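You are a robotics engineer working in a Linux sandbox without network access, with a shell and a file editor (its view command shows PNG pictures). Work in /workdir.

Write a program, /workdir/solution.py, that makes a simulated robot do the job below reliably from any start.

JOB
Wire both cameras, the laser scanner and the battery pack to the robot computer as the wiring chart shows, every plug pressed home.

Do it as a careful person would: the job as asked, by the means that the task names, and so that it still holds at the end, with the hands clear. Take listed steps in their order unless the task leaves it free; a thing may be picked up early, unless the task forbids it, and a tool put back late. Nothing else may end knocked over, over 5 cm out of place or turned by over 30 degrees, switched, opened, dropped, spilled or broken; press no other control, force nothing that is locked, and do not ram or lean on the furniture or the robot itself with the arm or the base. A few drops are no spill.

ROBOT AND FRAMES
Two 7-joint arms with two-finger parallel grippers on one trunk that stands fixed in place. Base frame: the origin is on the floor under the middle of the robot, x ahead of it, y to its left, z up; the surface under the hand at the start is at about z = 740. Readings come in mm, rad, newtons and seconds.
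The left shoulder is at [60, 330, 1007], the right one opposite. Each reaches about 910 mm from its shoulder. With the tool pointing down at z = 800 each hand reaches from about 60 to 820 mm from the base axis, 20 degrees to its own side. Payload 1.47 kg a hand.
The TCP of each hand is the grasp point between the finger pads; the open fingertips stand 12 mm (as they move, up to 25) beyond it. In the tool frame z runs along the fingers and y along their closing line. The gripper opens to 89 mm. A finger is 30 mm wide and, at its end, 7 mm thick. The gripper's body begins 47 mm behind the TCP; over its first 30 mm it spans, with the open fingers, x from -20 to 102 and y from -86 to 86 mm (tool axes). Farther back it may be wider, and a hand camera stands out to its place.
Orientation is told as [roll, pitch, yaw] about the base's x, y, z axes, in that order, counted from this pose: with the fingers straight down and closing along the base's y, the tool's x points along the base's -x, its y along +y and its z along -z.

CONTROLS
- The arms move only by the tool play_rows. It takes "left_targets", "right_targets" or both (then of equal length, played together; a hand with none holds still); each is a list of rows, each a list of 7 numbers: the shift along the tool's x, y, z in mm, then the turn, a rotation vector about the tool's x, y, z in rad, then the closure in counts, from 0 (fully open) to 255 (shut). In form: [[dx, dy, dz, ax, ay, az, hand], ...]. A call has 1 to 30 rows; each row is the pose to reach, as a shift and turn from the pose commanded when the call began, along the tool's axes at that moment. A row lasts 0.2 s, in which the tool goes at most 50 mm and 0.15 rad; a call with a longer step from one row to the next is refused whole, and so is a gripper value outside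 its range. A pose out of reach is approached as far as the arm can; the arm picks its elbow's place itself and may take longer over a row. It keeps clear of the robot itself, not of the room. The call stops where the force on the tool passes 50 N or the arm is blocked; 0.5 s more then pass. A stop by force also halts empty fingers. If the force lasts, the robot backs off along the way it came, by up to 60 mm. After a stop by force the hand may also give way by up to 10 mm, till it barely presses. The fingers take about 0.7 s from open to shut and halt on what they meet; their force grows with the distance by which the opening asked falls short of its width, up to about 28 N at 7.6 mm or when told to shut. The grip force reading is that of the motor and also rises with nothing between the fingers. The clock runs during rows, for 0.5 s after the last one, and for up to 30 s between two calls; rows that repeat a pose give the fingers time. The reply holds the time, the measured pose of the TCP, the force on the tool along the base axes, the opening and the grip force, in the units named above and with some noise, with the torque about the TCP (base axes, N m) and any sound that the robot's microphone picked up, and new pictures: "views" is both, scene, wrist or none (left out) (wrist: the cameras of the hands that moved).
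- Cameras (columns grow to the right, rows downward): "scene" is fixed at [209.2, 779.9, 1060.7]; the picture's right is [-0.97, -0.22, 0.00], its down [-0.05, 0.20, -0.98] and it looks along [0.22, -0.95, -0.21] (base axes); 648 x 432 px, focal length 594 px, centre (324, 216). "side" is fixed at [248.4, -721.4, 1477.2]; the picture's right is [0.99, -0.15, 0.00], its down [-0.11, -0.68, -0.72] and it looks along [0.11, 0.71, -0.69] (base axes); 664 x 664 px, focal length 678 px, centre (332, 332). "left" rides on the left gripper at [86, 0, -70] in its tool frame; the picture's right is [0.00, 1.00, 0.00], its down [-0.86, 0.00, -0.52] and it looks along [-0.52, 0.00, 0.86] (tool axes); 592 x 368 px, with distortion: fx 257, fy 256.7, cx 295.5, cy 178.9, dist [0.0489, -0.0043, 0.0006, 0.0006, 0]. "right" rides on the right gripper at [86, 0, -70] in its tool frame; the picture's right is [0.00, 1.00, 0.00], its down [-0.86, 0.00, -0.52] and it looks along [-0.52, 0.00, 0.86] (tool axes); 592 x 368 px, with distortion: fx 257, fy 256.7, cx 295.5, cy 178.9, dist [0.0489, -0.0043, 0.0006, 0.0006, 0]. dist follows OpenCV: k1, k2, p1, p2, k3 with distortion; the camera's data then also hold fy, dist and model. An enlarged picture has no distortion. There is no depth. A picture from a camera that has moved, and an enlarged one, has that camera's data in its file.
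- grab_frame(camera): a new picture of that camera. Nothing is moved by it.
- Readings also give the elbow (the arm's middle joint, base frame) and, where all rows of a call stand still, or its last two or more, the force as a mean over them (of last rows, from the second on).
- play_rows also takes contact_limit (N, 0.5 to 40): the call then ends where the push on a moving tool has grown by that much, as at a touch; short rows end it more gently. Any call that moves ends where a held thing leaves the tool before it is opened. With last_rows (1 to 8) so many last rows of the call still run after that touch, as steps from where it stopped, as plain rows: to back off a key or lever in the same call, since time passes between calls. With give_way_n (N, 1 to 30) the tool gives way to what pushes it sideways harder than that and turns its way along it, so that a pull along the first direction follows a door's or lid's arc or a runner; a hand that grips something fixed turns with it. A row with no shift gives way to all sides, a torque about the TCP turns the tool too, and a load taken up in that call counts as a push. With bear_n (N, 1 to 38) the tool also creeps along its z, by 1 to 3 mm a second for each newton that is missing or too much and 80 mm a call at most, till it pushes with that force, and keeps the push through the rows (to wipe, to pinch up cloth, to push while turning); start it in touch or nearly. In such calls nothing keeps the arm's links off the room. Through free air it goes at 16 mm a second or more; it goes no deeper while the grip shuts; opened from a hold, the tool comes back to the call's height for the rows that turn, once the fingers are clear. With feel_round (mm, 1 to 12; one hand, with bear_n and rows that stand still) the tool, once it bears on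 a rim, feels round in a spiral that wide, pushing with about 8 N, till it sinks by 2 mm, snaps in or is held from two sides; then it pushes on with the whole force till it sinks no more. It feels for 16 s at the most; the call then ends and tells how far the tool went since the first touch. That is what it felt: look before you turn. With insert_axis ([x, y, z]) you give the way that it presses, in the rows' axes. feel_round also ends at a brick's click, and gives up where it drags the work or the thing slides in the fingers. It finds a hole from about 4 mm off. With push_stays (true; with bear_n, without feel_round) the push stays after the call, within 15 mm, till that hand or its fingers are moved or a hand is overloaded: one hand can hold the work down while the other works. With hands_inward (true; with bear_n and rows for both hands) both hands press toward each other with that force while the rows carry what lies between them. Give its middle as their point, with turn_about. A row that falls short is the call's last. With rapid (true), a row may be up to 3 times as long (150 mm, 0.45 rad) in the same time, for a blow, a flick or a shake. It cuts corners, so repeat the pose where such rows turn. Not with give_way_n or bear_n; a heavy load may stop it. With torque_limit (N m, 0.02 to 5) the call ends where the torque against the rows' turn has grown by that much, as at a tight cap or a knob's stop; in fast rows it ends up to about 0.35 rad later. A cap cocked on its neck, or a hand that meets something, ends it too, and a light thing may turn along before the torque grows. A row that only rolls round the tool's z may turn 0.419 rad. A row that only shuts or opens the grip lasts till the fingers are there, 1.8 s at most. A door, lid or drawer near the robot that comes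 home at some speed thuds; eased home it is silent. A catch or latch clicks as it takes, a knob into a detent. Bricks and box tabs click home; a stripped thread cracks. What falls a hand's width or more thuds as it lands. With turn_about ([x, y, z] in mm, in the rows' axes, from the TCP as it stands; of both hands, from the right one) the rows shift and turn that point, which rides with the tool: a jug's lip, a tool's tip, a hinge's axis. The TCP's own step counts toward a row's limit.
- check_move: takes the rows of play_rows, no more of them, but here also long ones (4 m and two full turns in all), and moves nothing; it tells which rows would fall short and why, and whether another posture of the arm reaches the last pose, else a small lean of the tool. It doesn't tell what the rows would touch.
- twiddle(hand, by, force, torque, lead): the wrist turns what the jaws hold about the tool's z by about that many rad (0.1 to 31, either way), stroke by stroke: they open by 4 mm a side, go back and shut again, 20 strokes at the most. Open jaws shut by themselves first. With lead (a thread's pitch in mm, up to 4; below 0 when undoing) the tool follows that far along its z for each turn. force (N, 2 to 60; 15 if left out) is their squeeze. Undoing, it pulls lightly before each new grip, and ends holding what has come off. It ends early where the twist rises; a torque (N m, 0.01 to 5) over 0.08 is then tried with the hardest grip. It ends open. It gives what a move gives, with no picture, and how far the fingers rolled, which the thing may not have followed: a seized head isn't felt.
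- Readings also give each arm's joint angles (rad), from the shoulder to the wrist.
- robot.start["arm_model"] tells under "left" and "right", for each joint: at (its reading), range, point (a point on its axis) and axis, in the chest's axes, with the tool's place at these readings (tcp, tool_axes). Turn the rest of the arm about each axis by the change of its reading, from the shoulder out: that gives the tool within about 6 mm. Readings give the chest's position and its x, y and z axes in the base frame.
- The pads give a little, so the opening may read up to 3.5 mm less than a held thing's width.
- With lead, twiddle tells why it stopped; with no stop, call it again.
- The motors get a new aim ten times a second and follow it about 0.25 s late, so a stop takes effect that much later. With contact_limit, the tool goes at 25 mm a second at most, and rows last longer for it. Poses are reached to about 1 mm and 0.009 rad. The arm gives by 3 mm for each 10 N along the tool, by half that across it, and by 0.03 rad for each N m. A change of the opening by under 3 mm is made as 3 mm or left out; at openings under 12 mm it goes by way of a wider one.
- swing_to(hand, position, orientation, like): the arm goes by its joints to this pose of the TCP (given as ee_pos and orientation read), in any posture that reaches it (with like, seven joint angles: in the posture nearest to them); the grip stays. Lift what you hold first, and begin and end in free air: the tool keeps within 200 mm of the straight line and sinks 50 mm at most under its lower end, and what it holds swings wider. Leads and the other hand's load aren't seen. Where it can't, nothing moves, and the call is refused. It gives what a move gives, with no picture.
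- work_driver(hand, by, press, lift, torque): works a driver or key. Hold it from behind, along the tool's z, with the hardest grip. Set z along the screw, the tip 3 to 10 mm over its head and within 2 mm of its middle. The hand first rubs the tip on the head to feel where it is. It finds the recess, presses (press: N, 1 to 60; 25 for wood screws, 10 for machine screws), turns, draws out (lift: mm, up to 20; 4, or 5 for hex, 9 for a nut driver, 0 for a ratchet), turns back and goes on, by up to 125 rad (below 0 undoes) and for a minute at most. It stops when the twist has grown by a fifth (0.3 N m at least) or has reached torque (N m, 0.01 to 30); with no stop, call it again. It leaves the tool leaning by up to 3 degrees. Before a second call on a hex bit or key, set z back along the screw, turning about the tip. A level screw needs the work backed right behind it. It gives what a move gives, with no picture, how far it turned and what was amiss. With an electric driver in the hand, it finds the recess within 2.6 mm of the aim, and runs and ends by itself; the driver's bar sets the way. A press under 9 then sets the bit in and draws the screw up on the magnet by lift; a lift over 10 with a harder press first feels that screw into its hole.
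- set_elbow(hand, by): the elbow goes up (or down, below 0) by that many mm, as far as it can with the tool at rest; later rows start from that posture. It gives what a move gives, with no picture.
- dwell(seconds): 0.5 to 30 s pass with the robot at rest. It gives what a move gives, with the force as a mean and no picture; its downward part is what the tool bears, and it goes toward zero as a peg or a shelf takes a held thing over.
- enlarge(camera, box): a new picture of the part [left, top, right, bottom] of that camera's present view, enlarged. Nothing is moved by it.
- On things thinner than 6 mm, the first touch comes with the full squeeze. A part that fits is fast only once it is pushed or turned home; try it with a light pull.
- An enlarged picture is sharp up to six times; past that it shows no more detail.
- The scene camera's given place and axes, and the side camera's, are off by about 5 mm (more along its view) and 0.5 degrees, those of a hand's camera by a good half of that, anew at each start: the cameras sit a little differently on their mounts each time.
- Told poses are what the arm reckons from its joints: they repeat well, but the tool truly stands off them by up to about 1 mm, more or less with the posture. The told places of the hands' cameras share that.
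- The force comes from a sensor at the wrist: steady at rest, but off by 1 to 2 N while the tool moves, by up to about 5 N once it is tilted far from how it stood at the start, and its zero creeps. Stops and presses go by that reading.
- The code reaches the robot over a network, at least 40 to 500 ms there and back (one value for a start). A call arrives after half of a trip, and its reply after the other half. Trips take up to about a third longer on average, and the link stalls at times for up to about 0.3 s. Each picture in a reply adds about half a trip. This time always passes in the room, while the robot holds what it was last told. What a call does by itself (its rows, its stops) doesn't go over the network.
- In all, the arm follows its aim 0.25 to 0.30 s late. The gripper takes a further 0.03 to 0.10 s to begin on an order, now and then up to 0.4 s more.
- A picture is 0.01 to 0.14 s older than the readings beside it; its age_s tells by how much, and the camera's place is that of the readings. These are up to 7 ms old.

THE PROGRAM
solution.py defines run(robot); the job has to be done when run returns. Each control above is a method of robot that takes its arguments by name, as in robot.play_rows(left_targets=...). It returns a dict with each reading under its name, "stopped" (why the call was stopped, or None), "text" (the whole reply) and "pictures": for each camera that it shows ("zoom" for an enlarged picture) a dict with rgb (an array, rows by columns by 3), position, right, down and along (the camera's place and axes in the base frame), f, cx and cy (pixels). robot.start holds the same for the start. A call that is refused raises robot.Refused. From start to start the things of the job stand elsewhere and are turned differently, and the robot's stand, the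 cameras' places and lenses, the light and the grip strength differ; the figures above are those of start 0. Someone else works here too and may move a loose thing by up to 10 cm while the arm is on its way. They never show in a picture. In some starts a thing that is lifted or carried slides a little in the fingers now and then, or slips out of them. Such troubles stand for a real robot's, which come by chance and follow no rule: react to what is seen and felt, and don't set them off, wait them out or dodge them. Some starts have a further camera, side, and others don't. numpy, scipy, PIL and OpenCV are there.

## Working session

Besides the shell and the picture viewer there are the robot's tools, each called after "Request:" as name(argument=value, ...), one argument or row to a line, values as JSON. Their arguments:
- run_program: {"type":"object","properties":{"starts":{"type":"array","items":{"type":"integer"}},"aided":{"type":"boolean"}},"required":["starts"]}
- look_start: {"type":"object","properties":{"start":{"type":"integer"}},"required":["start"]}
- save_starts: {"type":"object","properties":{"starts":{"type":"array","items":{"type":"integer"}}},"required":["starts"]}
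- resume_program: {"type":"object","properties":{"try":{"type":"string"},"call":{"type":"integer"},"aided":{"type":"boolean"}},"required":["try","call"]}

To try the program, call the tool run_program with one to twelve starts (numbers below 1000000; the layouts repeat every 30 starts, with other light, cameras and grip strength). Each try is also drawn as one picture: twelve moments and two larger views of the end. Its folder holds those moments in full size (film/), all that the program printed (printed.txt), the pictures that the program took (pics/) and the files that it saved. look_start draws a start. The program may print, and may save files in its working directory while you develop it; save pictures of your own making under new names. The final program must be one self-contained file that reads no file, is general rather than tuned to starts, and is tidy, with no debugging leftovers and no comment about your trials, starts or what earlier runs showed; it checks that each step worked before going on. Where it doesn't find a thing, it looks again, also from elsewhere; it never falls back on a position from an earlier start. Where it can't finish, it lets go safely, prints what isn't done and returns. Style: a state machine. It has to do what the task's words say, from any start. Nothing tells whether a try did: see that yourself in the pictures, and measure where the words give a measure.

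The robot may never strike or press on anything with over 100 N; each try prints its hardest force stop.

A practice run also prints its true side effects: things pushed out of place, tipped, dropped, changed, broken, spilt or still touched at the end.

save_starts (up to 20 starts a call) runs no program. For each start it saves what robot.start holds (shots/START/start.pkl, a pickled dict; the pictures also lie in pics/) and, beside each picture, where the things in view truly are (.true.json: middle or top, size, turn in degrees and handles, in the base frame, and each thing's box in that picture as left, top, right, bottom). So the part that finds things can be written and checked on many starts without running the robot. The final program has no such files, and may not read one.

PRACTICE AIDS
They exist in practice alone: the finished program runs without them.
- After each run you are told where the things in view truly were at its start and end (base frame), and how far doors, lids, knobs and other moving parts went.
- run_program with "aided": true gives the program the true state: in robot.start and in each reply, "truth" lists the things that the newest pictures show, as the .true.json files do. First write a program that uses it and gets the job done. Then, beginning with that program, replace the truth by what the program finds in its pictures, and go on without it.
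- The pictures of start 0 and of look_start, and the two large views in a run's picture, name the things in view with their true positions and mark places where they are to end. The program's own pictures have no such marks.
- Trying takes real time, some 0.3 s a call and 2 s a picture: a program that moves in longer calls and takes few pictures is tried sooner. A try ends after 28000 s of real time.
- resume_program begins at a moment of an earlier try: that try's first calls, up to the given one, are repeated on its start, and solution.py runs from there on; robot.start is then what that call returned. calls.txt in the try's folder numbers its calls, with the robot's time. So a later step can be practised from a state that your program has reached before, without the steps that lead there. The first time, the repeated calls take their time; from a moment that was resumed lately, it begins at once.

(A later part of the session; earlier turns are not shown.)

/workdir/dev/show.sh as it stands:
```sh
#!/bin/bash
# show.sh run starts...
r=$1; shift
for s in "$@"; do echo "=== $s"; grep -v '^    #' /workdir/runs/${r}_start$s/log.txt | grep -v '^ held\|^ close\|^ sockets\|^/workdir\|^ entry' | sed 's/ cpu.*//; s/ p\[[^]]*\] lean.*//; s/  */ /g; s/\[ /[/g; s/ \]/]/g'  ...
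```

Request:
run_program(
  starts=[51,60,61,62,63,64,65,66],
  aided=true,
)

```text
start 51: the program ran to its end; ended at 1196 s after 807 calls; force stops 0; side effects: none; picture: runs/017_start51/film.png
truly, at the start (base frame, mm): green lead middle [328.0, 110.0, 743.0]; green plug middle [322.0, 277.0, 746.0], turned 0.0 degrees; green plug middle [338.0, -57.0, 746.0], turned 5.0 degrees; red lead middle [399.0, 67.0, 743.0]; red plug middle [389.0, 212.0, 746.0], turned 3.0 degrees; red plug middle [407.0, -79.0, 746.0], turned 4.0 degrees; orange lead middle [316.0, 1.0, 743.0]; orange plug middle [289.0, 185.0, 745.0], turned 8.0 degrees; orange plug middle [342.0, -183.0, 745.0], turned 8.0 degrees; purple lead middle [261.0, -12.0, 743.0]; purple plug middle [228.0, 191.0, 745.0], turned 9.0 degrees; purple plug middle [294.0, -215.0, 745.0], turned 9.0 degrees; drive unit middle [288.0, -282.0, 771.0], turned -90.0 degrees; battery middle [395.0, -280.0, 751.0], turned -86.0 degrees; wiring chart middle [754.0, 8.0, 873.0], turned -89.0 degrees; top deck middle [505.0, -320.0, 748.0], turned -88.0 degrees
truly, at the end (base frame, mm): green lead middle [472.0, 129.0, 882.0]; green plug middle [461.0, 200.0, 791.0], turned 91.0 degrees; green plug middle [475.0, 54.0, 801.0], turned -90.0 degrees; red lead middle [442.0, 63.0, 810.0]; red plug middle [475.0, 19.0, 803.0], turned 89.0 degrees; red plug middle [345.0, 37.0, 748.0], turned 113.0 degrees; orange lead middle [484.0, 185.0, 885.0]; orange plug middle [489.0, 277.0, 803.0], turned 90.0 degrees; orange plug middle [475.0, 89.0, 803.0], turned -90.0 degrees; purple lead middle [485.0, 3.0, 888.0]; purple plug middle [475.0, 126.0, 803.0], turned 90.0 degrees; purple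 plug middle [489.0, -133.0, 803.0], turned -88.0 degrees; drive unit middle [288.0, -282.0, 771.0], turned -90.0 degrees; battery middle [395.0, -280.0, 751.0], turned -86.0 degrees; drive unit middle [288.0, -368.0, 771.0], turned -90.0 degrees; motor board middle [395.0, -360.0, 751.0], turned -93.0 degrees
approach: the red plug is no longer where it was
approach: the red plug is no longer where it was
carry: the right hand ended 15 mm short (None)
take: the green plug is not in the hand
release: the right hand ended 17 mm short (None)
fetch: the fingers did not shut on the purple lead
fetch: the fingers did not shut on the purple lead
fetch: the fingers did not shut on the purple lead
fetch: the fingers did not shut on the purple lead
fetch: the fingers did not shut on the red lead
approach: there is no room to take the red plug from here
approach: there is no room to take the red plug from here
approach: the red plug is no longer where it was
approach: there is no room to take the red plug from here
approach: there is no room to take the red plug from here
Not done: no plug is home in BATT

start 60: the program ran to its end; ended at 596 s after 406 calls; force stops 0; side effects: none; picture: runs/017_start60/film.png
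truly, at the start (base frame, mm): green lead middle [336.0, 16.0, 743.0]; green plug middle [338.0, 184.0, 746.0], turned -1.0 degrees; green plug middle [334.0, -151.0, 746.0], turned -1.0 degrees; red lead middle [385.0, -99.0, 743.0]; red plug middle [379.0, 46.0, 746.0], turned 2.0 degrees; red plug middle [389.0, -245.0, 746.0], turned 2.0 degrees; orange lead middle [314.0, -126.0, 743.0]; orange plug middle [317.0, 59.0, 745.0], turned -8.0 degrees; orange plug middle [342.0, -308.0, 745.0], turned 12.0 degrees; purple lead middle [259.0, -62.0, 743.0]; purple plug middle [260.0, 143.0, 745.0], turned 0.0 degrees; purple plug middle [259.0, -267.0, 745.0], turned 0.0 degrees; drive unit middle [288.0, -382.0, 771.0], turned -90.0 degrees; battery middle [395.0, -380.0, 751.0], turned -86.0 degrees; motor board middle [395.0, -460.0, 751.0], turned -93.0 degrees; top deck middle [505.0, -420.0, 748.0], turned -88.0 degrees
truly, at the end (base frame, mm): green lead middle [485.0, 31.0, 878.0]; green plug middle [461.0, 100.0, 791.0], turned 90.0 degrees; green plug middle [475.0, -46.0, 801.0], turned -90.0 degrees; red lead middle [475.0, -127.0, 879.0]; red plug middle [475.0, -82.0, 802.0], turned 90.0 degrees; red plug middle [465.0, -156.0, 796.0], turned -128.0 degrees; orange lead middle [467.0, 109.0, 833.0]; orange plug middle [489.0, 177.0, 803.0], turned 90.0 degrees; orange plug middle [475.0, -9.0, 803.0], turned -90.0 degrees; purple lead middle [486.0, -112.0, 888.0]; purple plug middle [475.0, 26.0, 803.0], turned 90.0 degrees; purple plug middle [489.0, -233.0, 803.0], turned -90.0 degrees; drive unit middle [288.0, -382.0, 771.0], turned -90.0 degrees; battery middle [395.0, -380.0, 751.0], turned -86.0 degrees; motor board middle [395.0,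 -460.0, 751.0], turned -93.0 degrees; top deck middle [505.0, -420.0, 748.0], turned -88.0 degrees
carry: the right arm's swing was cut short (stopped (right hand): the 
All eight plugs are home.

start 61: the program ran to its end; ended at 557 s after 373 calls; force stops 0; side effects: none; picture: runs/017_start61/film.png
truly, at the start (base frame, mm): green lead middle [345.0, 72.0, 743.0]; green plug middle [341.0, 240.0, 746.0], turned 1.0 degrees; green plug middle [349.0, -95.0, 746.0], turned 1.0 degrees; red lead middle [395.0, 95.0, 743.0]; red plug middle [390.0, 241.0, 746.0], turned 1.0 degrees; red plug middle [397.0, -50.0, 746.0], turned 1.0 degrees; orange lead middle [284.0, 107.0, 743.0]; orange plug middle [295.0, 292.0, 745.0], turned -4.0 degrees; orange plug middle [272.0, -78.0, 745.0], turned -4.0 degrees; purple lead middle [236.0, 133.0, 743.0]; purple plug middle [236.0, 338.0, 745.0], turned 0.0 degrees; purple plug middle [236.0, -73.0, 745.0], turned 0.0 degrees; battery middle [395.0, -230.0, 751.0], turned -86.0 degrees; drive unit middle [287.0, -232.0, 771.0], turned -90.0 degrees; top deck middle [505.0, -270.0, 748.0], turned -88.0 degrees; wiring chart middle [729.0, 137.0, 873.0], turned -98.0 degrees
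truly, at the end (base frame, mm): green lead middle [492.0, 179.0, 875.0]; green plug middle [461.0, 250.0, 791.0], turned 90.0 degrees; green plug middle [475.0, 104.0, 801.0], turned -90.0 degrees; red lead middle [467.0, 29.0, 878.0]; red plug middle [464.0, -6.0, 796.0], turned 90.0 degrees; red plug middle [475.0, 68.0, 802.0], turned -92.0 degrees; orange lead middle [500.0, 247.0, 883.0]; orange plug middle [489.0, 327.0, 803.0], turned 91.0 degrees; orange plug middle [475.0, 140.0, 803.0], turned -90.0 degrees; purple lead middle [492.0, 38.0, 886.0]; purple plug middle [475.0, 176.0, 803.0], turned 89.0 degrees; purple plug middle [489.0, -83.0, 803.0], turned -91.0 degrees; drive unit middle [287.0, -232.0, 771.0], turned -90.0 degrees; battery middle [395.0, -230.0, 751.0], turned -86.0 degrees; drive unit middle [287.0, -318.0, 771.0], turned -90.0 degrees; motor board middle [395.0, -310.0, 751.0], turned -93.0 degrees
release: the right hand ended 23 mm short (None)
All eight plugs are home.

start 62: the program ran to its end; ended at 568 s after 382 calls; force stops 0; side effects: none; picture: runs/017_start62/film.png
truly, at the start (base frame, mm): green lead middle [326.0, 33.0, 743.0]; green plug middle [304.0, 199.0, 746.0], turned 7.0 degrees; green plug middle [347.0, -133.0, 746.0], turned 7.0 degrees; red lead middle [377.0, -79.0, 743.0]; red plug middle [347.0, 64.0, 746.0], turned 12.0 degrees; red plug middle [407.0, -221.0, 746.0], turned 12.0 degrees; orange lead middle [311.0, -84.0, 743.0]; orange plug middle [268.0, 97.0, 745.0], turned 13.0 degrees; orange plug middle [354.0, -264.0, 745.0], turned 13.0 degrees; purple lead middle [242.0, 50.0, 743.0]; purple plug middle [260.0, 254.0, 745.0], turned -5.0 degrees; purple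 plug middle [224.0, -155.0, 745.0], turned -5.0 degrees; drive unit middle [288.0, -332.0, 771.0], turned -90.0 degrees; battery middle [395.0, -330.0, 751.0], turned -86.0 degrees
truly, at the end (base frame, mm): green lead middle [495.0, 90.0, 869.0]; green plug middle [461.0, 150.0, 791.0], turned 90.0 degrees; green plug middle [475.0, 4.0, 801.0], turned -91.0 degrees; red lead middle [478.0, -60.0, 878.0]; red plug middle [475.0, -32.0, 802.0], turned 150.0 degrees; red plug middle [465.0, -106.0, 797.0], turned -122.0 degrees; orange lead middle [500.0, 128.0, 843.0]; orange plug middle [490.0, 227.0, 803.0], turned 91.0 degrees; orange plug middle [475.0, 40.0, 803.0], turned -90.0 degrees; purple lead middle [489.0, -62.0, 888.0]; purple plug middle [475.0, 76.0, 803.0], turned 92.0 degrees; purple plug middle [489.0, -182.0, 803.0], turned -90.0 degrees; drive unit middle [288.0, -332.0, 771.0], turned -90.0 degrees; battery middle [395.0, -330.0, 751.0], turned -86.0 degrees; drive unit middle [288.0, -418.0, 771.0], turned -90.0 degrees; motor board middle [395.0, -410.0, 751.0], turned -93.0 degrees
All eight plugs are home.

start 63: the program ran to its end; ended at 482 s after 363 calls; force stops 0; side effects: none; picture: runs/017_start63/film.png
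truly, at the start (base frame, mm): green lead middle [367.0, -39.0, 743.0]; green plug middle [366.0, 128.0, 746.0], turned -1.0 degrees; green plug middle [380.0, -206.0, 746.0], turned 6.0 degrees; red lead middle [375.0, -135.0, 743.0]; red plug middle [376.0, 11.0, 746.0], turned 0.0 degrees; red plug middle [377.0, -280.0, 746.0], turned 4.0 degrees; orange lead middle [279.0, -166.0, 743.0]; orange plug middle [275.0, 18.0, 745.0], turned -9.0 degrees; orange plug middle [302.0, -349.0, 745.0], turned 0.0 degrees; purple lead middle [293.0, -69.0, 743.0]; purple plug middle [293.0, 136.0, 745.0], turned -1.0 degrees; purple plug middle [268.0, -269.0, 745.0], turned -21.0 degrees; battery middle [395.0, -430.0, 751.0], turned -86.0 degrees; top deck middle [505.0, -470.0, 748.0], turned -88.0 degrees; motor board middle [395.0, -510.0, 751.0], turned -93.0 degrees; drive unit middle [287.0, -432.0, 771.0], turned -90.0 degrees
truly, at the end (base frame, mm): green lead middle [479.0, -20.0, 881.0]; green plug middle [461.0, 50.0, 790.0], turned 91.0 degrees; green plug middle [475.0, -96.0, 801.0], turned -90.0 degrees; red lead middle [476.0, -161.0, 879.0]; red plug middle [475.0, -132.0, 802.0], turned 87.0 degrees; red plug middle [464.0, -206.0, 796.0], turned -90.0 degrees; orange lead middle [499.0, 29.0, 888.0]; orange plug middle [489.0, 127.0, 803.0], turned 90.0 degrees; orange plug middle [475.0, -60.0, 803.0], turned -90.0 degrees; purple lead middle [493.0, -161.0, 888.0]; purple plug middle [475.0, -24.0, 803.0], turned 90.0 degrees; purple plug middle [488.0, -283.0, 803.0], turned -91.0 degrees; drive unit middle [287.0, -432.0, 771.0], turned -90.0 degrees; battery middle [395.0, -430.0, 751.0], turned -86.0 degrees; drive unit middle [287.0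, -518.0, 771.0], turned -90.0 degrees; motor board middle [395.0, -510.0, 751.0], turned -93.0 degrees
All eight plugs are home.

start 64: the program ran to its end; ended at 431 s after 372 calls; force stops 0; side effects: none; picture: runs/017_start64/film.png
truly, at the start (base frame, mm): green lead middle [512.0, 75.0, 743.0]; green plug middle [490.0, 241.0, 746.0], turned 8.0 degrees; green plug middle [533.0, -91.0, 746.0], turned 8.0 degrees; red lead middle [550.0, 123.0, 743.0]; red plug middle [548.0, 269.0, 746.0], turned 0.0 degrees; red plug middle [550.0, -23.0, 746.0], turned 0.0 degrees; orange lead middle [431.0, 81.0, 743.0]; orange plug middle [425.0, 266.0, 745.0], turned 2.0 degrees; orange plug middle [436.0, -105.0, 745.0], turned 2.0 degrees; purple lead middle [383.0, 16.0, 743.0]; purple plug middle [378.0, 222.0, 745.0], turned 1.0 degrees; purple plug middle [388.0, -189.0, 745.0], turned 1.0 degrees; drive unit middle [438.0, -282.0, 771.0], turned -90.0 degrees; drive unit middle [438.0, -368.0, 771.0], turned -90.0 degrees; battery middle [545.0, -280.0, 751.0], turned -86.0 degrees
truly, at the end (base frame, mm): green lead middle [636.0, 132.0, 878.0]; green plug middle [611.0, 200.0, 791.0], turned 90.0 degrees; green plug middle [625.0, 54.0, 801.0], turned -91.0 degrees; red lead middle [617.0, -20.0, 878.0]; red plug middle [615.0, -56.0, 796.0], turned 150.0 degrees; red plug middle [625.0, 18.0, 802.0], turned -88.0 degrees; orange lead middle [652.0, 177.0, 887.0]; orange plug middle [639.0, 277.0, 802.0], turned 88.0 degrees; orange plug middle [625.0, 90.0, 803.0], turned -90.0 degrees; purple lead middle [619.0, -1.0, 847.0]; purple plug middle [625.0, 126.0, 803.0], turned 90.0 degrees; purple plug middle [639.0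, -133.0, 803.0], turned -88.0 degrees; drive unit middle [438.0, -282.0, 771.0], turned -90.0 degrees; battery middle [545.0, -280.0, 751.0], turned -86.0 degrees; drive unit middle [438.0, -368.0, 771.0], turned -90.0 degrees; motor board middle [545.0, -360.0, 751.0], turned -93.0 degrees
All eight plugs are home.

start 65: the program ran to its end; ended at 952 s after 714 calls; force stops 0; side effects: none; picture: runs/017_start65/film.png
truly, at the start (base frame, mm): green lead middle [476.0, 90.0, 743.0]; green plug middle [471.0, 258.0, 746.0], turned 2.0 degrees; green plug middle [481.0, -77.0, 746.0], turned 2.0 degrees; red lead middle [511.0, 139.0, 743.0]; red plug middle [518.0, 285.0, 746.0], turned 1.0 degrees; red plug middle [507.0, -4.0, 746.0], turned 6.0 degrees; orange lead middle [500.0, -16.0, 743.0]; orange plug middle [492.0, 168.0, 746.0], turned 4.0 degrees; orange plug middle [513.0, -200.0, 745.0], turned 3.0 degrees; purple lead middle [388.0, 40.0, 743.0]; purple plug middle [385.0, 245.0, 745.0], turned 1.0 degrees; purple plug middle [391.0, -166.0, 745.0], turned 1.0 degrees; drive unit middle [437.0, -282.0, 771.0], turned -90.0 degrees; battery middle [545.0, -280.0, 751.0], turned -86.0 degrees; drive unit middle [437.0, -368.0, 771.0], turned -90.0 degrees; motor board middle [545.0, -360.0, 751.0], turned -93.0 degrees
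truly, at the end (base frame, mm): green lead middle [627.0, 119.0, 879.0]; green plug middle [611.0, 200.0, 791.0], turned 90.0 degrees; green plug middle [625.0, 54.0, 801.0], turned -90.0 degrees; red lead middle [577.0, 39.0, 779.0]; red plug middle [625.0, 18.0, 802.0], turned 90.0 degrees; red plug middle [491.0, 126.0, 746.0], turned -128.0 degrees; orange lead middle [573.0, 181.0, 791.0]; orange plug middle [564.0, 41.0, 762.0], turned -150.0 degrees; orange plug middle [639.0, 277.0, 803.0], turned 90.0 degrees; purple lead middle [635.0, 0.0, 890.0]; purple plug middle [625.0, 126.0, 803.0], turned 90.0 degrees; purple plug middle [639.0, -133.0, 803.0], turned -90.0 degrees; drive unit middle [437.0, -282.0, 771.0], turned -90.0 degrees; battery middle [545.0, -280.0, 751.0], turned -86.0 degrees; motor board middle [545.0, -360.0, 751.0], turned -93.0 degrees; top deck middle [655.0, -320.0, 748.0], turned -88.0 degrees
search: the red lead cannot be taken anywhere
fetch: the fingers did not shut on the red lead
search: the orange lead cannot be taken anywhere
search: the orange lead cannot be taken anywhere
fetch: the fingers did not shut on the red lead
fetch: the fingers did not shut on the red lead
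carry: the left arm finds no way
carry: the left arm finds no way
search: the red lead cannot be taken anywhere
search: the red lead cannot be taken anywhere
carry: the right arm finds no way
carry: the left arm finds no way
take: the orange plug is not seen in the hand
carry: the right arm finds no way
Not done: no plug is home in CAM B, BATT

start 66: the program ran to its end; ended at 957 s after 754 calls; force stops 0; side effects: none; picture: runs/017_start66/film.png
truly, at the start (base frame, mm): green lead middle [394.0, 6.0, 743.0]; green plug middle [356.0, 169.0, 746.0], turned 14.0 degrees; green plug middle [399.0, -157.0, 746.0], turned -10.0 degrees; red lead middle [402.0, 122.0, 745.0]; red plug middle [430.0, 257.0, 746.0], turned 4.0 degrees; red plug middle [313.0, 13.0, 747.0], turned -51.0 degrees; orange lead middle [339.0, 52.0, 743.0]; orange plug middle [338.0, 238.0, 745.0], turned 0.0 degrees; orange plug middle [340.0, -133.0, 745.0], turned 0.0 degrees; purple lead middle [302.0, -8.0, 743.0]; purple plug middle [299.0, 198.0, 745.0], turned 1.0 degrees; purple plug middle [309.0, -213.0, 745.0], turned 1.0 degrees; drive unit middle [338.0, -282.0, 771.0], turned -90.0 degrees; battery middle [445.0, -280.0, 751.0], turned -86.0 degrees; motor board middle [445.0, -360.0, 751.0], turned -93.0 degrees; top deck middle [555.0, -320.0, 748.0], turned -88.0 degrees
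truly, at the end (base frame, mm): green lead middle [524.0, 129.0, 882.0]; green plug middle [510.0, 200.0, 791.0], turned 90.0 degrees; green plug middle [525.0, 54.0, 801.0], turned -91.0 degrees; red lead middle [523.0, 46.0, 835.0]; red plug middle [510.0, 162.0, 769.0], turned 102.0 degrees; red plug middle [515.0, -56.0, 796.0], turned -119.0 degrees; orange lead middle [530.0, 202.0, 815.0]; orange plug middle [539.0, 277.0, 803.0], turned -90.0 degrees; orange plug middle [524.0, 90.0, 803.0], turned -89.0 degrees; purple lead middle [537.0, -5.0, 890.0]; purple plug middle [525.0, 126.0, 803.0], turned -91.0 degrees; purple plug middle [539.0, -133.0, 802.0], turned 90.0 degrees; drive unit middle [338.0, -282.0, 771.0], turned -90.0 degrees; battery middle [445.0, -280.0, 751.0], turned -86.0 degrees; drive unit middle [338.0, -368.0, 771.0], turned -90.0 degrees; motor board middle [445.0, -360.0, 751.0], turned -93.0 degrees
take: the fingers have too little of the purple plug
lay_down: the left arm's swing was cut short (stopped (left hand): the
search: the red lead cannot be taken anywhere
search: the red lead cannot be taken anywhere
search: the red lead cannot be taken anywhere
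search: the red lead cannot be taken anywhere
search: the red lead cannot be taken anywhere
Not done: no plug is home in 12 V
```

```bash
cd /workdir; dev/show.sh 017 51 | head -130
```

```text
=== 51
 plug red p[-67.8 -150.7 746.5] d[6 -100 -1] roll3 [0.82, 0.74] d001
 plug red p[-85.4 140. 747.2] d[-6 100 0] roll-2 [0.62, 0.72] d003
#36 TASK red 12 V right y140 plan6.4 grasp0.9 (-1, 72)
 press 1 SNAP at [-0.2 0.3 2.8] 1.3@4 2.2@6 3.3@8 4.1@11 4.9@14 9.1@9 end [1. -0.] [-3.5 -2.9]
 plug red p[-55.1 -200.7 750.5] d[-84 -43 -33] roll-5 [0.96, 0.93] d008
#78 TASK red NONE
 plug red p[-55.7 -200.7 748.9] d[-84 -43 -32] roll-8 [0.96, 0.84] d010
#91 TASK red NONE
#91 TASK red None left y-155 plan6.3 grasp0.0 ()
#91 DONE search
#102 DONE fetch
#105 DONE lay_down
 plug red p[-145.3 -109.1 746.4] d[-10 -100 -2] roll4 [0.94, 0.93] d012
#115 TASK red NONE
 plug red p[-145.3 -109.3 745.7] d[-10 -99 2] roll0 [0.79, 0.88] d014
#128 TASK red NONE
#128 TASK red None left y-99 plan12.8 grasp6.2 ()
#128 DONE search
#136 DONE fetch
#140 DONE lay_down
 plug red p[-169.1 -52.3 748.] d[-95 -30 1] roll-30 [0.93, 0.8] d016
#149 TASK red BATT left y-52 plan31.7 grasp27.4 (1, 45)
 fail d018 [[0.43]] true-est[-0.7 -1. 2.2]
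!! approach: the red plug is no longer where it was
 plug red p[-168.9 -52.3 747.9] d[-96 -30 1] roll-31 [0.89, 0.8] d019
#163 TASK red BATT right y-52 plan27.8 grasp21.1 (1, 45)
 fail d021 [[0.36]] true-est[-0.8 -1. 2.2]
!! approach: the red plug is no longer where it was
 plug orange p[-141. -248.1 744.4] d[47 -88 0] roll1 [0.97, 0.98] d022
 plug orange p[-184.7 112.6 745.6] d[-13 99 1] roll-0 [0.93, 0.95] d024
#184 TASK orange CAM B right y-248 plan6.9 grasp0.1 (-1, 72)
 press 1 SNAP at [0.7 -0.6 3.] -0.2@7 1.0@8 1.5@10 2.2@13 6.5@11 end [0.7 0.5] [-0.3 -0.7]
 plug orange p[-193.5 183.2 747.6] d[-95 26 -18] roll-2 [0.95, 0.95] d029
#223 TASK orange LEFT right y183 plan18.9 grasp1.2 (-1, 80)
 press 1 SNAP at [-0.1 0.3 2.6] 1.2@3 2.1@5 2.6@7 2.7@9 3.9@10 4.3@12 5.1@15 9.3@12 end [-0.3 0.1] [-3.3 -4.8]
 plug green p[-160.6 -149.7 745.6] d[-8 -100 0] roll0 [0.89, 0.82] d034
 plug green p[-153.2 180.9 746.3] d[3 100 2] roll-1 [0.93, 0.81] d036
#266 TASK green NET left y-150 plan5.5 grasp1.1 (1, 45)
 press 1 SNAP at [0.3 0.1 2.6] 2.4@4 4.1@4 6.4@3 7.1@8 7.9@10 9.2@15 13.3@11 end [-1.5 -0.6] [-1.4 1.]
 plug green p[-131.5 152.9 747.9] d[-93 33 -13] roll-0 [0.95, 0.94] d041
#307 TASK green LASER right y153 plan8.1 grasp1.2 (-1, 80)
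 REFUSED right [0.9, 0.74, 0.5, 1.48, -1.03, 1.3, 1.92] [1.1, 0.78, 0.32, 1.79, -1.81, 1.5, 2.52]
!! carry: the right hand ended 15 mm short (None)
#323 DONE lay_down
 plug green p[-131.1 155.2 749.2] d[-94 30 -18] roll-1 [0.92, 0.9] d045
#332 TASK green LASER right y155 plan8.3 grasp0.7 (1, 55)
!! take: the green plug is not in the hand
 plug green p[-112. 183.8 752.1] d[-82 51 -26] roll-25 [0.97, 0.96] d048
#355 TASK green LASER right y184 plan6.2 grasp3.0 (1, 55)
 press 1 SNAP at [-0.4 0.4 2.4] 2.8@1 3.8@3 5.0@6 7.1@6 8.0@8 8.2@10 9.3@13 13.5@9 end [-0.9 0.1] [-2. -2.9]
!! release: the right hand ended 17 mm short (None)
 plug purple p[-180.4 -286.1 745.4] d[17 -98 4] roll7 [0.62, 0.75] d053
 plug purple p[-246.6 119.1 746.1] d[-16 99 3] roll3 [0.6, 0.84] d055
#398 TASK purple RIGHT right y-286 plan14.2 grasp2.9 (1, 45)
 plug red p[-102.4 105.9 748.4] d[-84 54 0] roll17 [0.89, 0.97] d057
#400 TASK red BATT left y106 plan27.0 grasp16.8 (-1, 80)
 press 1 SNAP at [-0.1 -0.1 2.5] 1.9@3 2.7@6 3.4@9 4.4@10 5.3@13 9.8@9 end [0.5 0.3] [-0.7 -0.6]
 plug purple p[-69. 107.2 748.1] d[-17 96 -20] roll-0 [0.9, 0.95] d062
#446 TASK purple NONE
 plug purple p[-68.3 107.4 747.7] d[-16 96 -21] roll-1 [0.63, 0.9] d064
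#460 TASK purple NONE
#460 TASK purple None left y115 plan24.0 grasp16.2 ()
#460 DONE search
!! fetch: the fingers did not shut on the purple lead
 plug purple p[-75.5 113.6 747.7] d[-16 98 -10] roll-6 [0.35, 0.48] d066
#479 TASK purple NONE
 plug purple p[-74.8 113.8 747.8] d[-16 98 -11] roll-6 [0.65, 0.93] d068
#492 TASK purple NONE
#492 TASK purple None left y109 plan13.9 grasp4.7 ()
#492 DONE search
!! fetch: the fingers did not shut on the purple lead
 plug purple p[-74.6 114.2 746.9] d[-17 98 -11] roll-0 [0.83, 0.86] d070
#510 TASK purple NONE
 noplug purple [398.5 191.2 745.7] ['d072', 'd073']
#523 TASK purple NONE
#523 TASK purple None left y95 plan27.3 grasp22.2 ()
#523 DONE search
!! fetch: the fingers did not shut on the purple lead
 plug purple p[-86.8 113.8 748.6] d[-22 97 -8] roll-14 [0.87, 0.84] d074
#541 TASK purple NONE
 plug purple p[-86. 113. 748.] d[-23 97 -8] roll167 [0.73, 0.65] d076
#554 TASK purple NONE
#554 TASK purple None left y121 plan20.4 grasp7.0 ()
#554 DONE search
!! fetch: the fingers did not shut on the purple lead
 plug red p[-110.2 99.4 747.7] d[-89 45 0] roll20 [0.7, 0.92] d078
#567 TASK red NONE
 plug red p[-110.3 99.2 747.1] d[-89 45 2] roll23 [0.63, 0.9] d080
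#580 TASK red NONE
#580 TASK red None left y103 plan8.7 grasp0.0 ()
#580 DONE search
!! fetch: the fingers did not shut on the red lead
 plug red p[-107.9 102.8 746.9] d[-89 45 0] roll22 [0.72, 0.85] d082
#600 TASK red NONE
 plug red p[-107.6 102.6 747.3] d[-89 46 1] roll18 [0.78, 0.93] d084
#613 TASK red NONE
#613 TASK red None left y100 plan8.7 grasp7.0 ()
#613 DONE search
#620 DONE fetch
#623 DONE lay_down
 plug red p[-129.6 -35. 747.8] d[-92 -40 1] roll33 [0.68, 0.93] d086
#632 TASK red BATT left y-35 plan25.2 grasp16.8 (-1, 80)
 fail d088 [[0.92]] true-est[0.1 -0.2 -0.5]
!! approach: there is no room to take the red plug from here
 plug red p[-129.7 -34.8 747.8] d[-92 -40 0] roll33 [0.68, 0.95] d089
#649 TASK red BATT right y-35 plan25.4 grasp16.8 (-1, 80)
 fail d091 [[0.95]] true-est[0.1 -0.4 -0.5]
!! approach: there is no room to take the red plug from here
 plug red p[-129.6 -35.1 747.6] d[-92 -40 0] roll32 [0.65, 0.92] d092
#668 TASK red BATT left y-35 plan35.5 grasp26.4 (1, 63)
 fail d094 [[0.39]] true-est[0.1 -0.1 2.2]
!! approach: the red plug is no longer where it was
 plug red p[-129.5 -35. 748.2] d[-92 -40 0] roll33 [0.68, 0.93] d095
#687 TASK red BATT left y-35 plan28.1 grasp19.8 (-1, 80)
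 fail d097 [[0.91]] true-est[-0. -0.2 -0.8]
!! approach: there is no room to take the red plug from here
 plug red p[-129.2 -35.3 748.1] d[-92 -40 1] roll36 [0.68, 0.92] d098
#705 TASK red BATT left y-35 plan29.0 grasp22.8 (-1, 80)
 fail d100 [[0.89]] true-est[-0.3 0.1 -0.8]
!! approach: there is no room to take the red plug from here
 plug purple p[-90.7 108.6 749.3] d[-8 100 0] roll90 [0.84, 0.89] d101
#720 TASK purple NONE
 plug purple p[-90.8 108.3 748.2] d[-9 100 -1] roll92 [0.53, 0.88] d103
#734 TASK purple NONE
#734 TASK purple None left y108 plan6.6 grasp3.2 ()
#734 DONE search
#740 DONE fetch
#745 DONE lay_down
 plug purple p[-222.4 -213.9 745.] d[-73 -68 0] roll-0 [0.95, 0.92] d105
```

View /workdir/runs/017_start51/film.png

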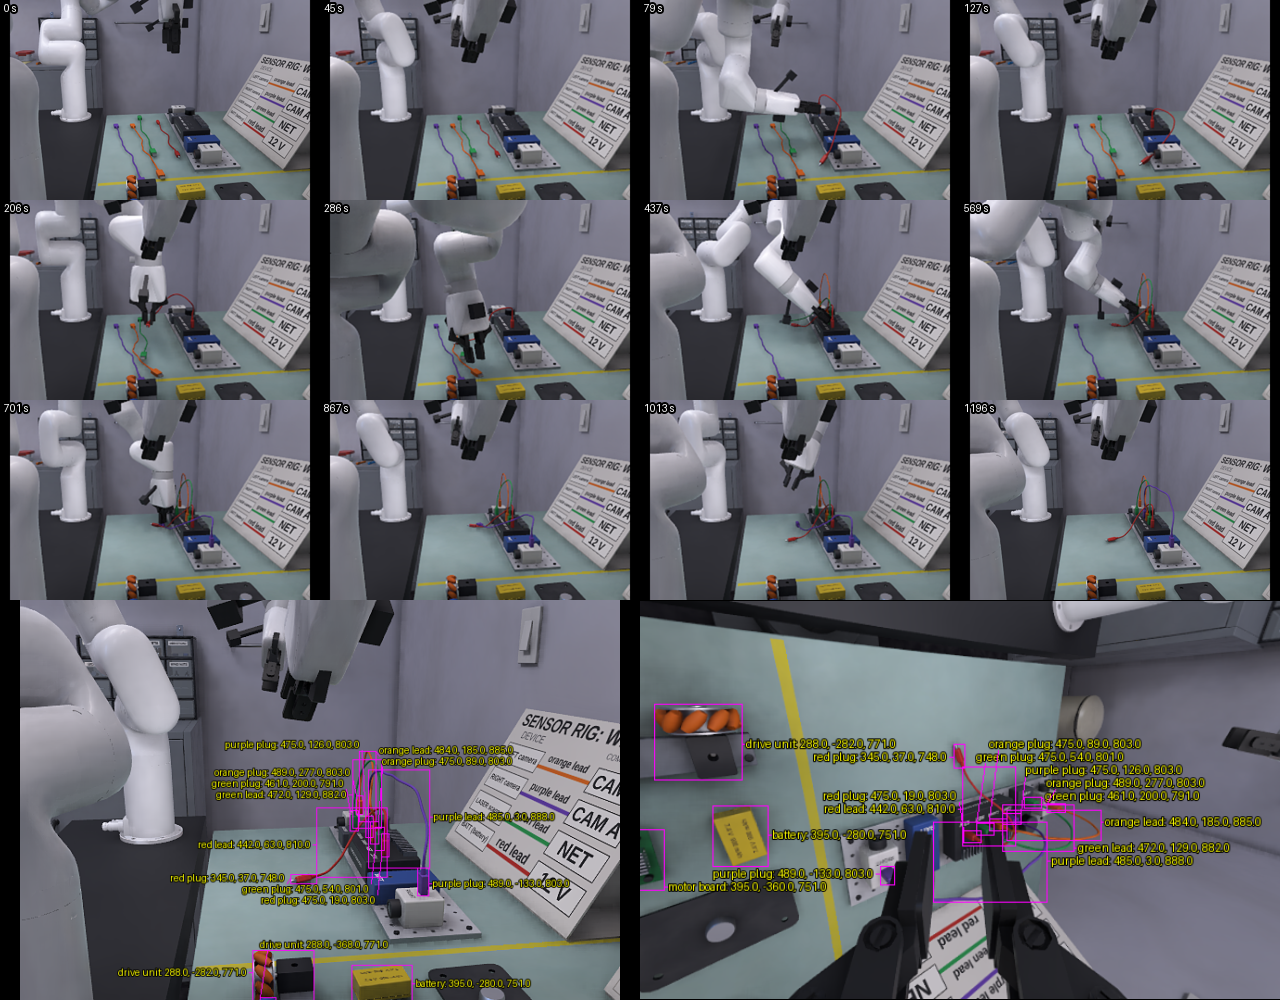

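```bash
cd /workdir && dev/show.sh 017 65 | head -150
```

```text
=== 65
 plug green p[-144.4 -147.9 745.3] d[3 -100 0] roll0 [0.84, 0.77] d001
 plug green p[-153.4 183.7 745.2] d[-3 100 1] roll0 [0.96, 0.96] d003
#35 TASK green LASER left y184 plan6.8 grasp1.6 (-1, 62)
 press 1 SNAP at [0.1 -0.6 3.1] 2.2@4 3.1@5 6.0@4 6.4@7 7.0@11 7.7@13 12.0@10 end [0.4 -0.3] [-2.7 1.2]
 plug green p[-140.8 -74.3 751.2] d[-85 -47 -25] roll21 [0.86, 0.83] d008
#74 TASK green NET left y-74 plan3.4 grasp0.0 (-1, 72)
 press 1 SNAP at [-0.4 -0.2 2.5] 2.6@2 4.0@4 6.8@3 7.4@7 8.1@9 8.7@11 9.1@13 13.1@10 end [0. -0.2] [-1.8 1.]
 plug purple p[-239.6 174.1 744.2] d[-1 100 1] roll0 [0.63, 0.85] d013
 plug purple p[-234.1 -237.5 743.7] d[1 -100 0] roll-0 [0.72, 0.49] d015
#116 TASK purple RIGHT right y-238 plan6.3 grasp0.1 (-1, 72)
 press 1 SNAP at [0.1 0.1 3.1] 0.9@4 1.4@6 2.6@8 3.3@11 3.6@13 4.2@15 8.3@13 end [0.1 0.5] [-2.4 -0.7]
 plug purple p[-176.4 31.3 743.9] d[-77 63 0] roll0 [0.83, 0.83] d020
#158 TASK purple CAM A right y31 plan4.2 grasp0.1 (-1, 72)
 press 1 SNAP at [-0.3 -0.2 2.6] 0.1@4 0.6@7 1.0@9 2.3@10 2.6@11 3.5@14 7.6@11 end [0.7 0.4] [-2.5 -2.6]
 plug red p[-118.3 -77.2 744.7] d[9 -100 -1] roll1 [0.66, 0.56] d025
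 plug red p[-107.3 213. 744.1] d[-2 100 0] roll-2 [0.93, 0.97] d027
#200 TASK red 12 V left y213 plan8.1 grasp0.9 (-1, 72)
 press 1 SNAP at [0.4 -0.5 2.2] 0.7@3 1.9@5 2.7@7 3.8@9 4.6@11 4.8@13 9.1@10 end [1.1 0.2] [-3.8 2.1]
 plug red p[-121.9 -82.7 745.1] d[-46 -89 -2] roll-3 [0.73, 0.64] d032
#243 TASK red NONE
 plug red p[-122. -82.2 745.2] d[-46 -89 -1] roll-0 [0.76, 0.72] d034
#253 TASK red NONE
#253 TASK red NONE
!! search: the red lead cannot be taken anywhere
 plug red p[-122. -82.1 744.6] d[-46 -89 -2] roll-3 [0.74, 0.65] d036
#258 TASK red NONE
 plug red p[-121.8 -82. 745.2] d[-47 -89 -1] roll-0 [0.88, 0.84] d038
#267 TASK red NONE
#267 TASK red None right y-44 plan7.3 grasp2.2 ()
#267 DONE search
#274 DONE fetch
#277 DONE lay_down
 plug red p[-124.9 -136. 745.9] d[-59 -81 -1] roll10 [0.74, 0.67] d040
#286 TASK red NONE
 plug red p[-125. -136.3 746.1] d[-59 -80 0] roll11 [0.65, 0.58] d042
#296 TASK red NONE
#296 TASK red None left y-142 plan9.0 grasp6.2 ()
#296 DONE search
!! fetch: the fingers did not shut on the red lead
 plug orange p[-54.2 20.6 744.1] d[23 97 1] roll-0 [0.84, 0.87] d044
 plug orange p[-140.4 -314.3 744.3] d[35 -94 0] roll0 [0.73, 0.53] d046
#311 TASK orange NONE
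 plug red p[-128.4 -137.1 745.4] d[-55 -84 0] roll2 [0.75, 0.66] d048
#313 TASK red NONE
 plug orange p[-54.4 21.2 744.3] d[23 97 2] roll-0 [0.91, 0.91] d050
 plug orange p[-140.6 -314.6 743.4] d[35 -94 0] roll0 [0.89, 0.76] d052
#324 TASK orange NONE
#324 TASK orange None right y-280 plan5.7 grasp0.0 ()
#324 DONE search
#335 DONE fetch
#340 DONE lay_down
 plug orange p[-263.1 36.5 747.6] d[-97 26 0] roll90 [0.89, 0.86] d054
 plug orange p[-49.4 3.8 747.8] d[14 99 1] roll90 [0.62, 0.67] d056
#352 TASK orange LEFT left y36 plan14.7 grasp2.9 (1, 55)
 plug red p[-150. -122. 745.6] d[-82 -57 -3] roll-4 [0.79, 0.76] d058
#354 TASK red NONE
 press 1 MISS at [-0. 0.2 2.8] 0.1@6 0.1@10 0.0@13 end [0. 0.1] [-0.2 -0.6]
 press 2 MISS at [1.5 0.3 2.5] 0.0@6 0.0@10 0.0@13 end [1.3 0.2] [-0.2 1.2]
 press 3 MISS at [-1.4 0.3 2.7] 0.7@6 0.8@8 0.8@12 end [-1.7 0.4] [-0.6 0.6]
 press 4 MISS at [0. 1.3 2.8] 0.1@5 0.1@9 0.0@13 end [-0.1 1.] [0.3 1.4]
 press 5 MISS at [-0.3 -0.9 3.1] 0.2@6 0.1@10 end [-0.5 -0.9] [-0.1 -0.]
 press 6 MISS at [-0.5 0.3 3.] -0.1@6 -0.1@10 -0.1@13 end [-0.2 0.4] [0.6 1.1]
 press 7 MISS at [2.2 0. 2.8] -0.2@5 -0.2@10 end [2. -0.2] [0.2 2.2]
 press 8 SNAP at [-2.5 -0.1 2.8] 1.4@4 2.0@6 2.5@8 3.7@10 4.7@14 8.8@10 end [-2.7 0.1] [0.8 -1.9]
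 plug orange p[-50.6 -20.6 754.4] d[47 -85 24] roll-33 [0.9, 0.79] d064
#426 TASK orange NONE
 plug orange p[-50.7 -20.4 754.5] d[47 -85 23] roll147 [0.85, 0.89] d066
#436 TASK orange NONE
#436 TASK orange NONE
!! search: the orange lead cannot be taken anywhere
 plug orange p[-50.6 -20.3 754.3] d[48 -85 24] roll147 [0.83, 0.74] d068
#441 TASK orange NONE
 plug orange p[-50.6 -20.4 754.] d[47 -85 23] roll147 [0.75, 0.83] d070
#450 TASK orange NONE
#450 TASK orange NONE
!! search: the orange lead cannot be taken anywhere
 plug red p[-96.1 76. 744.4] d[-41 91 -1] roll-1 [0.93, 0.94] d072
#455 TASK red NONE
 plug red p[-96.2 76. 745.2] d[-41 91 -1] roll-2 [0.89, 0.91] d074
#464 TASK red NONE
#464 TASK red None left y84 plan10.1 grasp6.2 ()
#464 DONE search
!! fetch: the fingers did not shut on the red lead
 plug red p[-107. 67.5 744.9] d[-49 87 -1] roll1 [0.88, 0.93] d076
#484 TASK red NONE
 plug red p[-106.7 67.5 744.6] d[-49 87 -1] roll-2 [0.8, 0.91] d078
#495 TASK red NONE
#495 TASK red None left y74 plan9.0 grasp6.2 ()
#495 DONE search
!! fetch: the fingers did not shut on the red lead
 plug orange p[-53.2 -25.9 754.] d[60 -77 21] roll147 [0.85, 0.77] d080
#510 TASK orange NONE
 plug orange p[-53.4 -25.4 753.9] d[60 -77 21] roll148 [0.91, 0.92] d082
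#521 TASK orange CAM B left y-25 plan23.3 grasp17.1 (1, 35)
#521 DONE search
!! carry: the left arm finds no way
#536 DONE lay_down
 plug orange p[-57.8 -27.6 759.6] d[62 -72 31] roll135 [0.95, 0.9] d086
#547 TASK orange CAM B left y-28 plan21.1 grasp15.8 (1, 45)
!! carry: the left arm finds no way
#562 DONE lay_down
 plug red p[-114. 65.9 744.9] d[-60 80 -1] roll1 [0.86, 0.91] d090
#573 TASK red NONE
 plug red p[-113.8 66.2 745.3] d[-60 80 -1] roll-1 [0.78, 0.82] d092
#584 TASK red NONE
#584 TASK red NONE
!! search: the red lead cannot be taken anywhere
 plug red p[-114.1 65.6 745.3] d[-60 80 -1] roll0 [0.89, 0.97] d094
#589 TASK red NONE
 plug red p[-113.7 66.3 745.1] d[-60 80 -1] roll-2 [0.91, 0.93] d096
#600 TASK red NONE
#600 TASK red NONE
!! search: the red lead cannot be taken anywhere
 plug orange p[-58.1 -28.4 760.6] d[63 -72 30] roll-41 [0.9, 0.91] d098
#605 TASK orange CAM B right y-28 plan20.8 grasp11.4 (1, 55)
!! carry: the right arm finds no way
#619 DONE lay_down
 plug orange p[-60.9 -30.7 761.7] d[60 -73 34] roll-36 [0.85, 0.79] d102
#629 TASK orange CAM B left y-31 plan17.2 grasp11.9 (1, 45)
!! carry: the left arm finds no way
#644 DONE lay_down
 plug orange p[-61.1 -31.5 760.6] d[60 -74 32] roll-30 [0.95, 0.9] d106
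#654 TASK orange CAM B right y-31 plan15.0 grasp6.5 (-1, 72)
 fail d109 [[0.13]] true-est[0.1 -0.2 -0.5]
!! take: the orange plug is not seen in the hand
#670 DONE lay_down
 plug orange p[-61.4 -32.2 760.9] d[60 -72 33] roll-30 [0.94, 0.88] d110
#680 TASK orange CAM B right y-32 plan14.8 grasp8.0 (-1, 72)
!! carry: the right arm finds no way
#694 DONE lay_down
 standing red [-0.8 -0.4 0.4] [0.8, 0.65] d114
 standing green [-0.8 -0.3 -0.1] [0.87, 0.92] d116
 standing green [-0.4 -0.3 -0.4] [0.88, 0.88] d118
 standing orange [-0.2 -1. -0.4] [0.39, 0.56] d120
 standing purple [-0.4 -0.7 -0.2] [0.9, 0.83] d122
 standing purple [-0.7 -0.4 -0.2] [0.78, 0.37] d124
INSPECT home ['12 V', 'CAM A', 'LASER', 'LEFT', 'NET', 'RIGHT']
!! Not done: no plug is home in CAM B, BATT
real 1277
```

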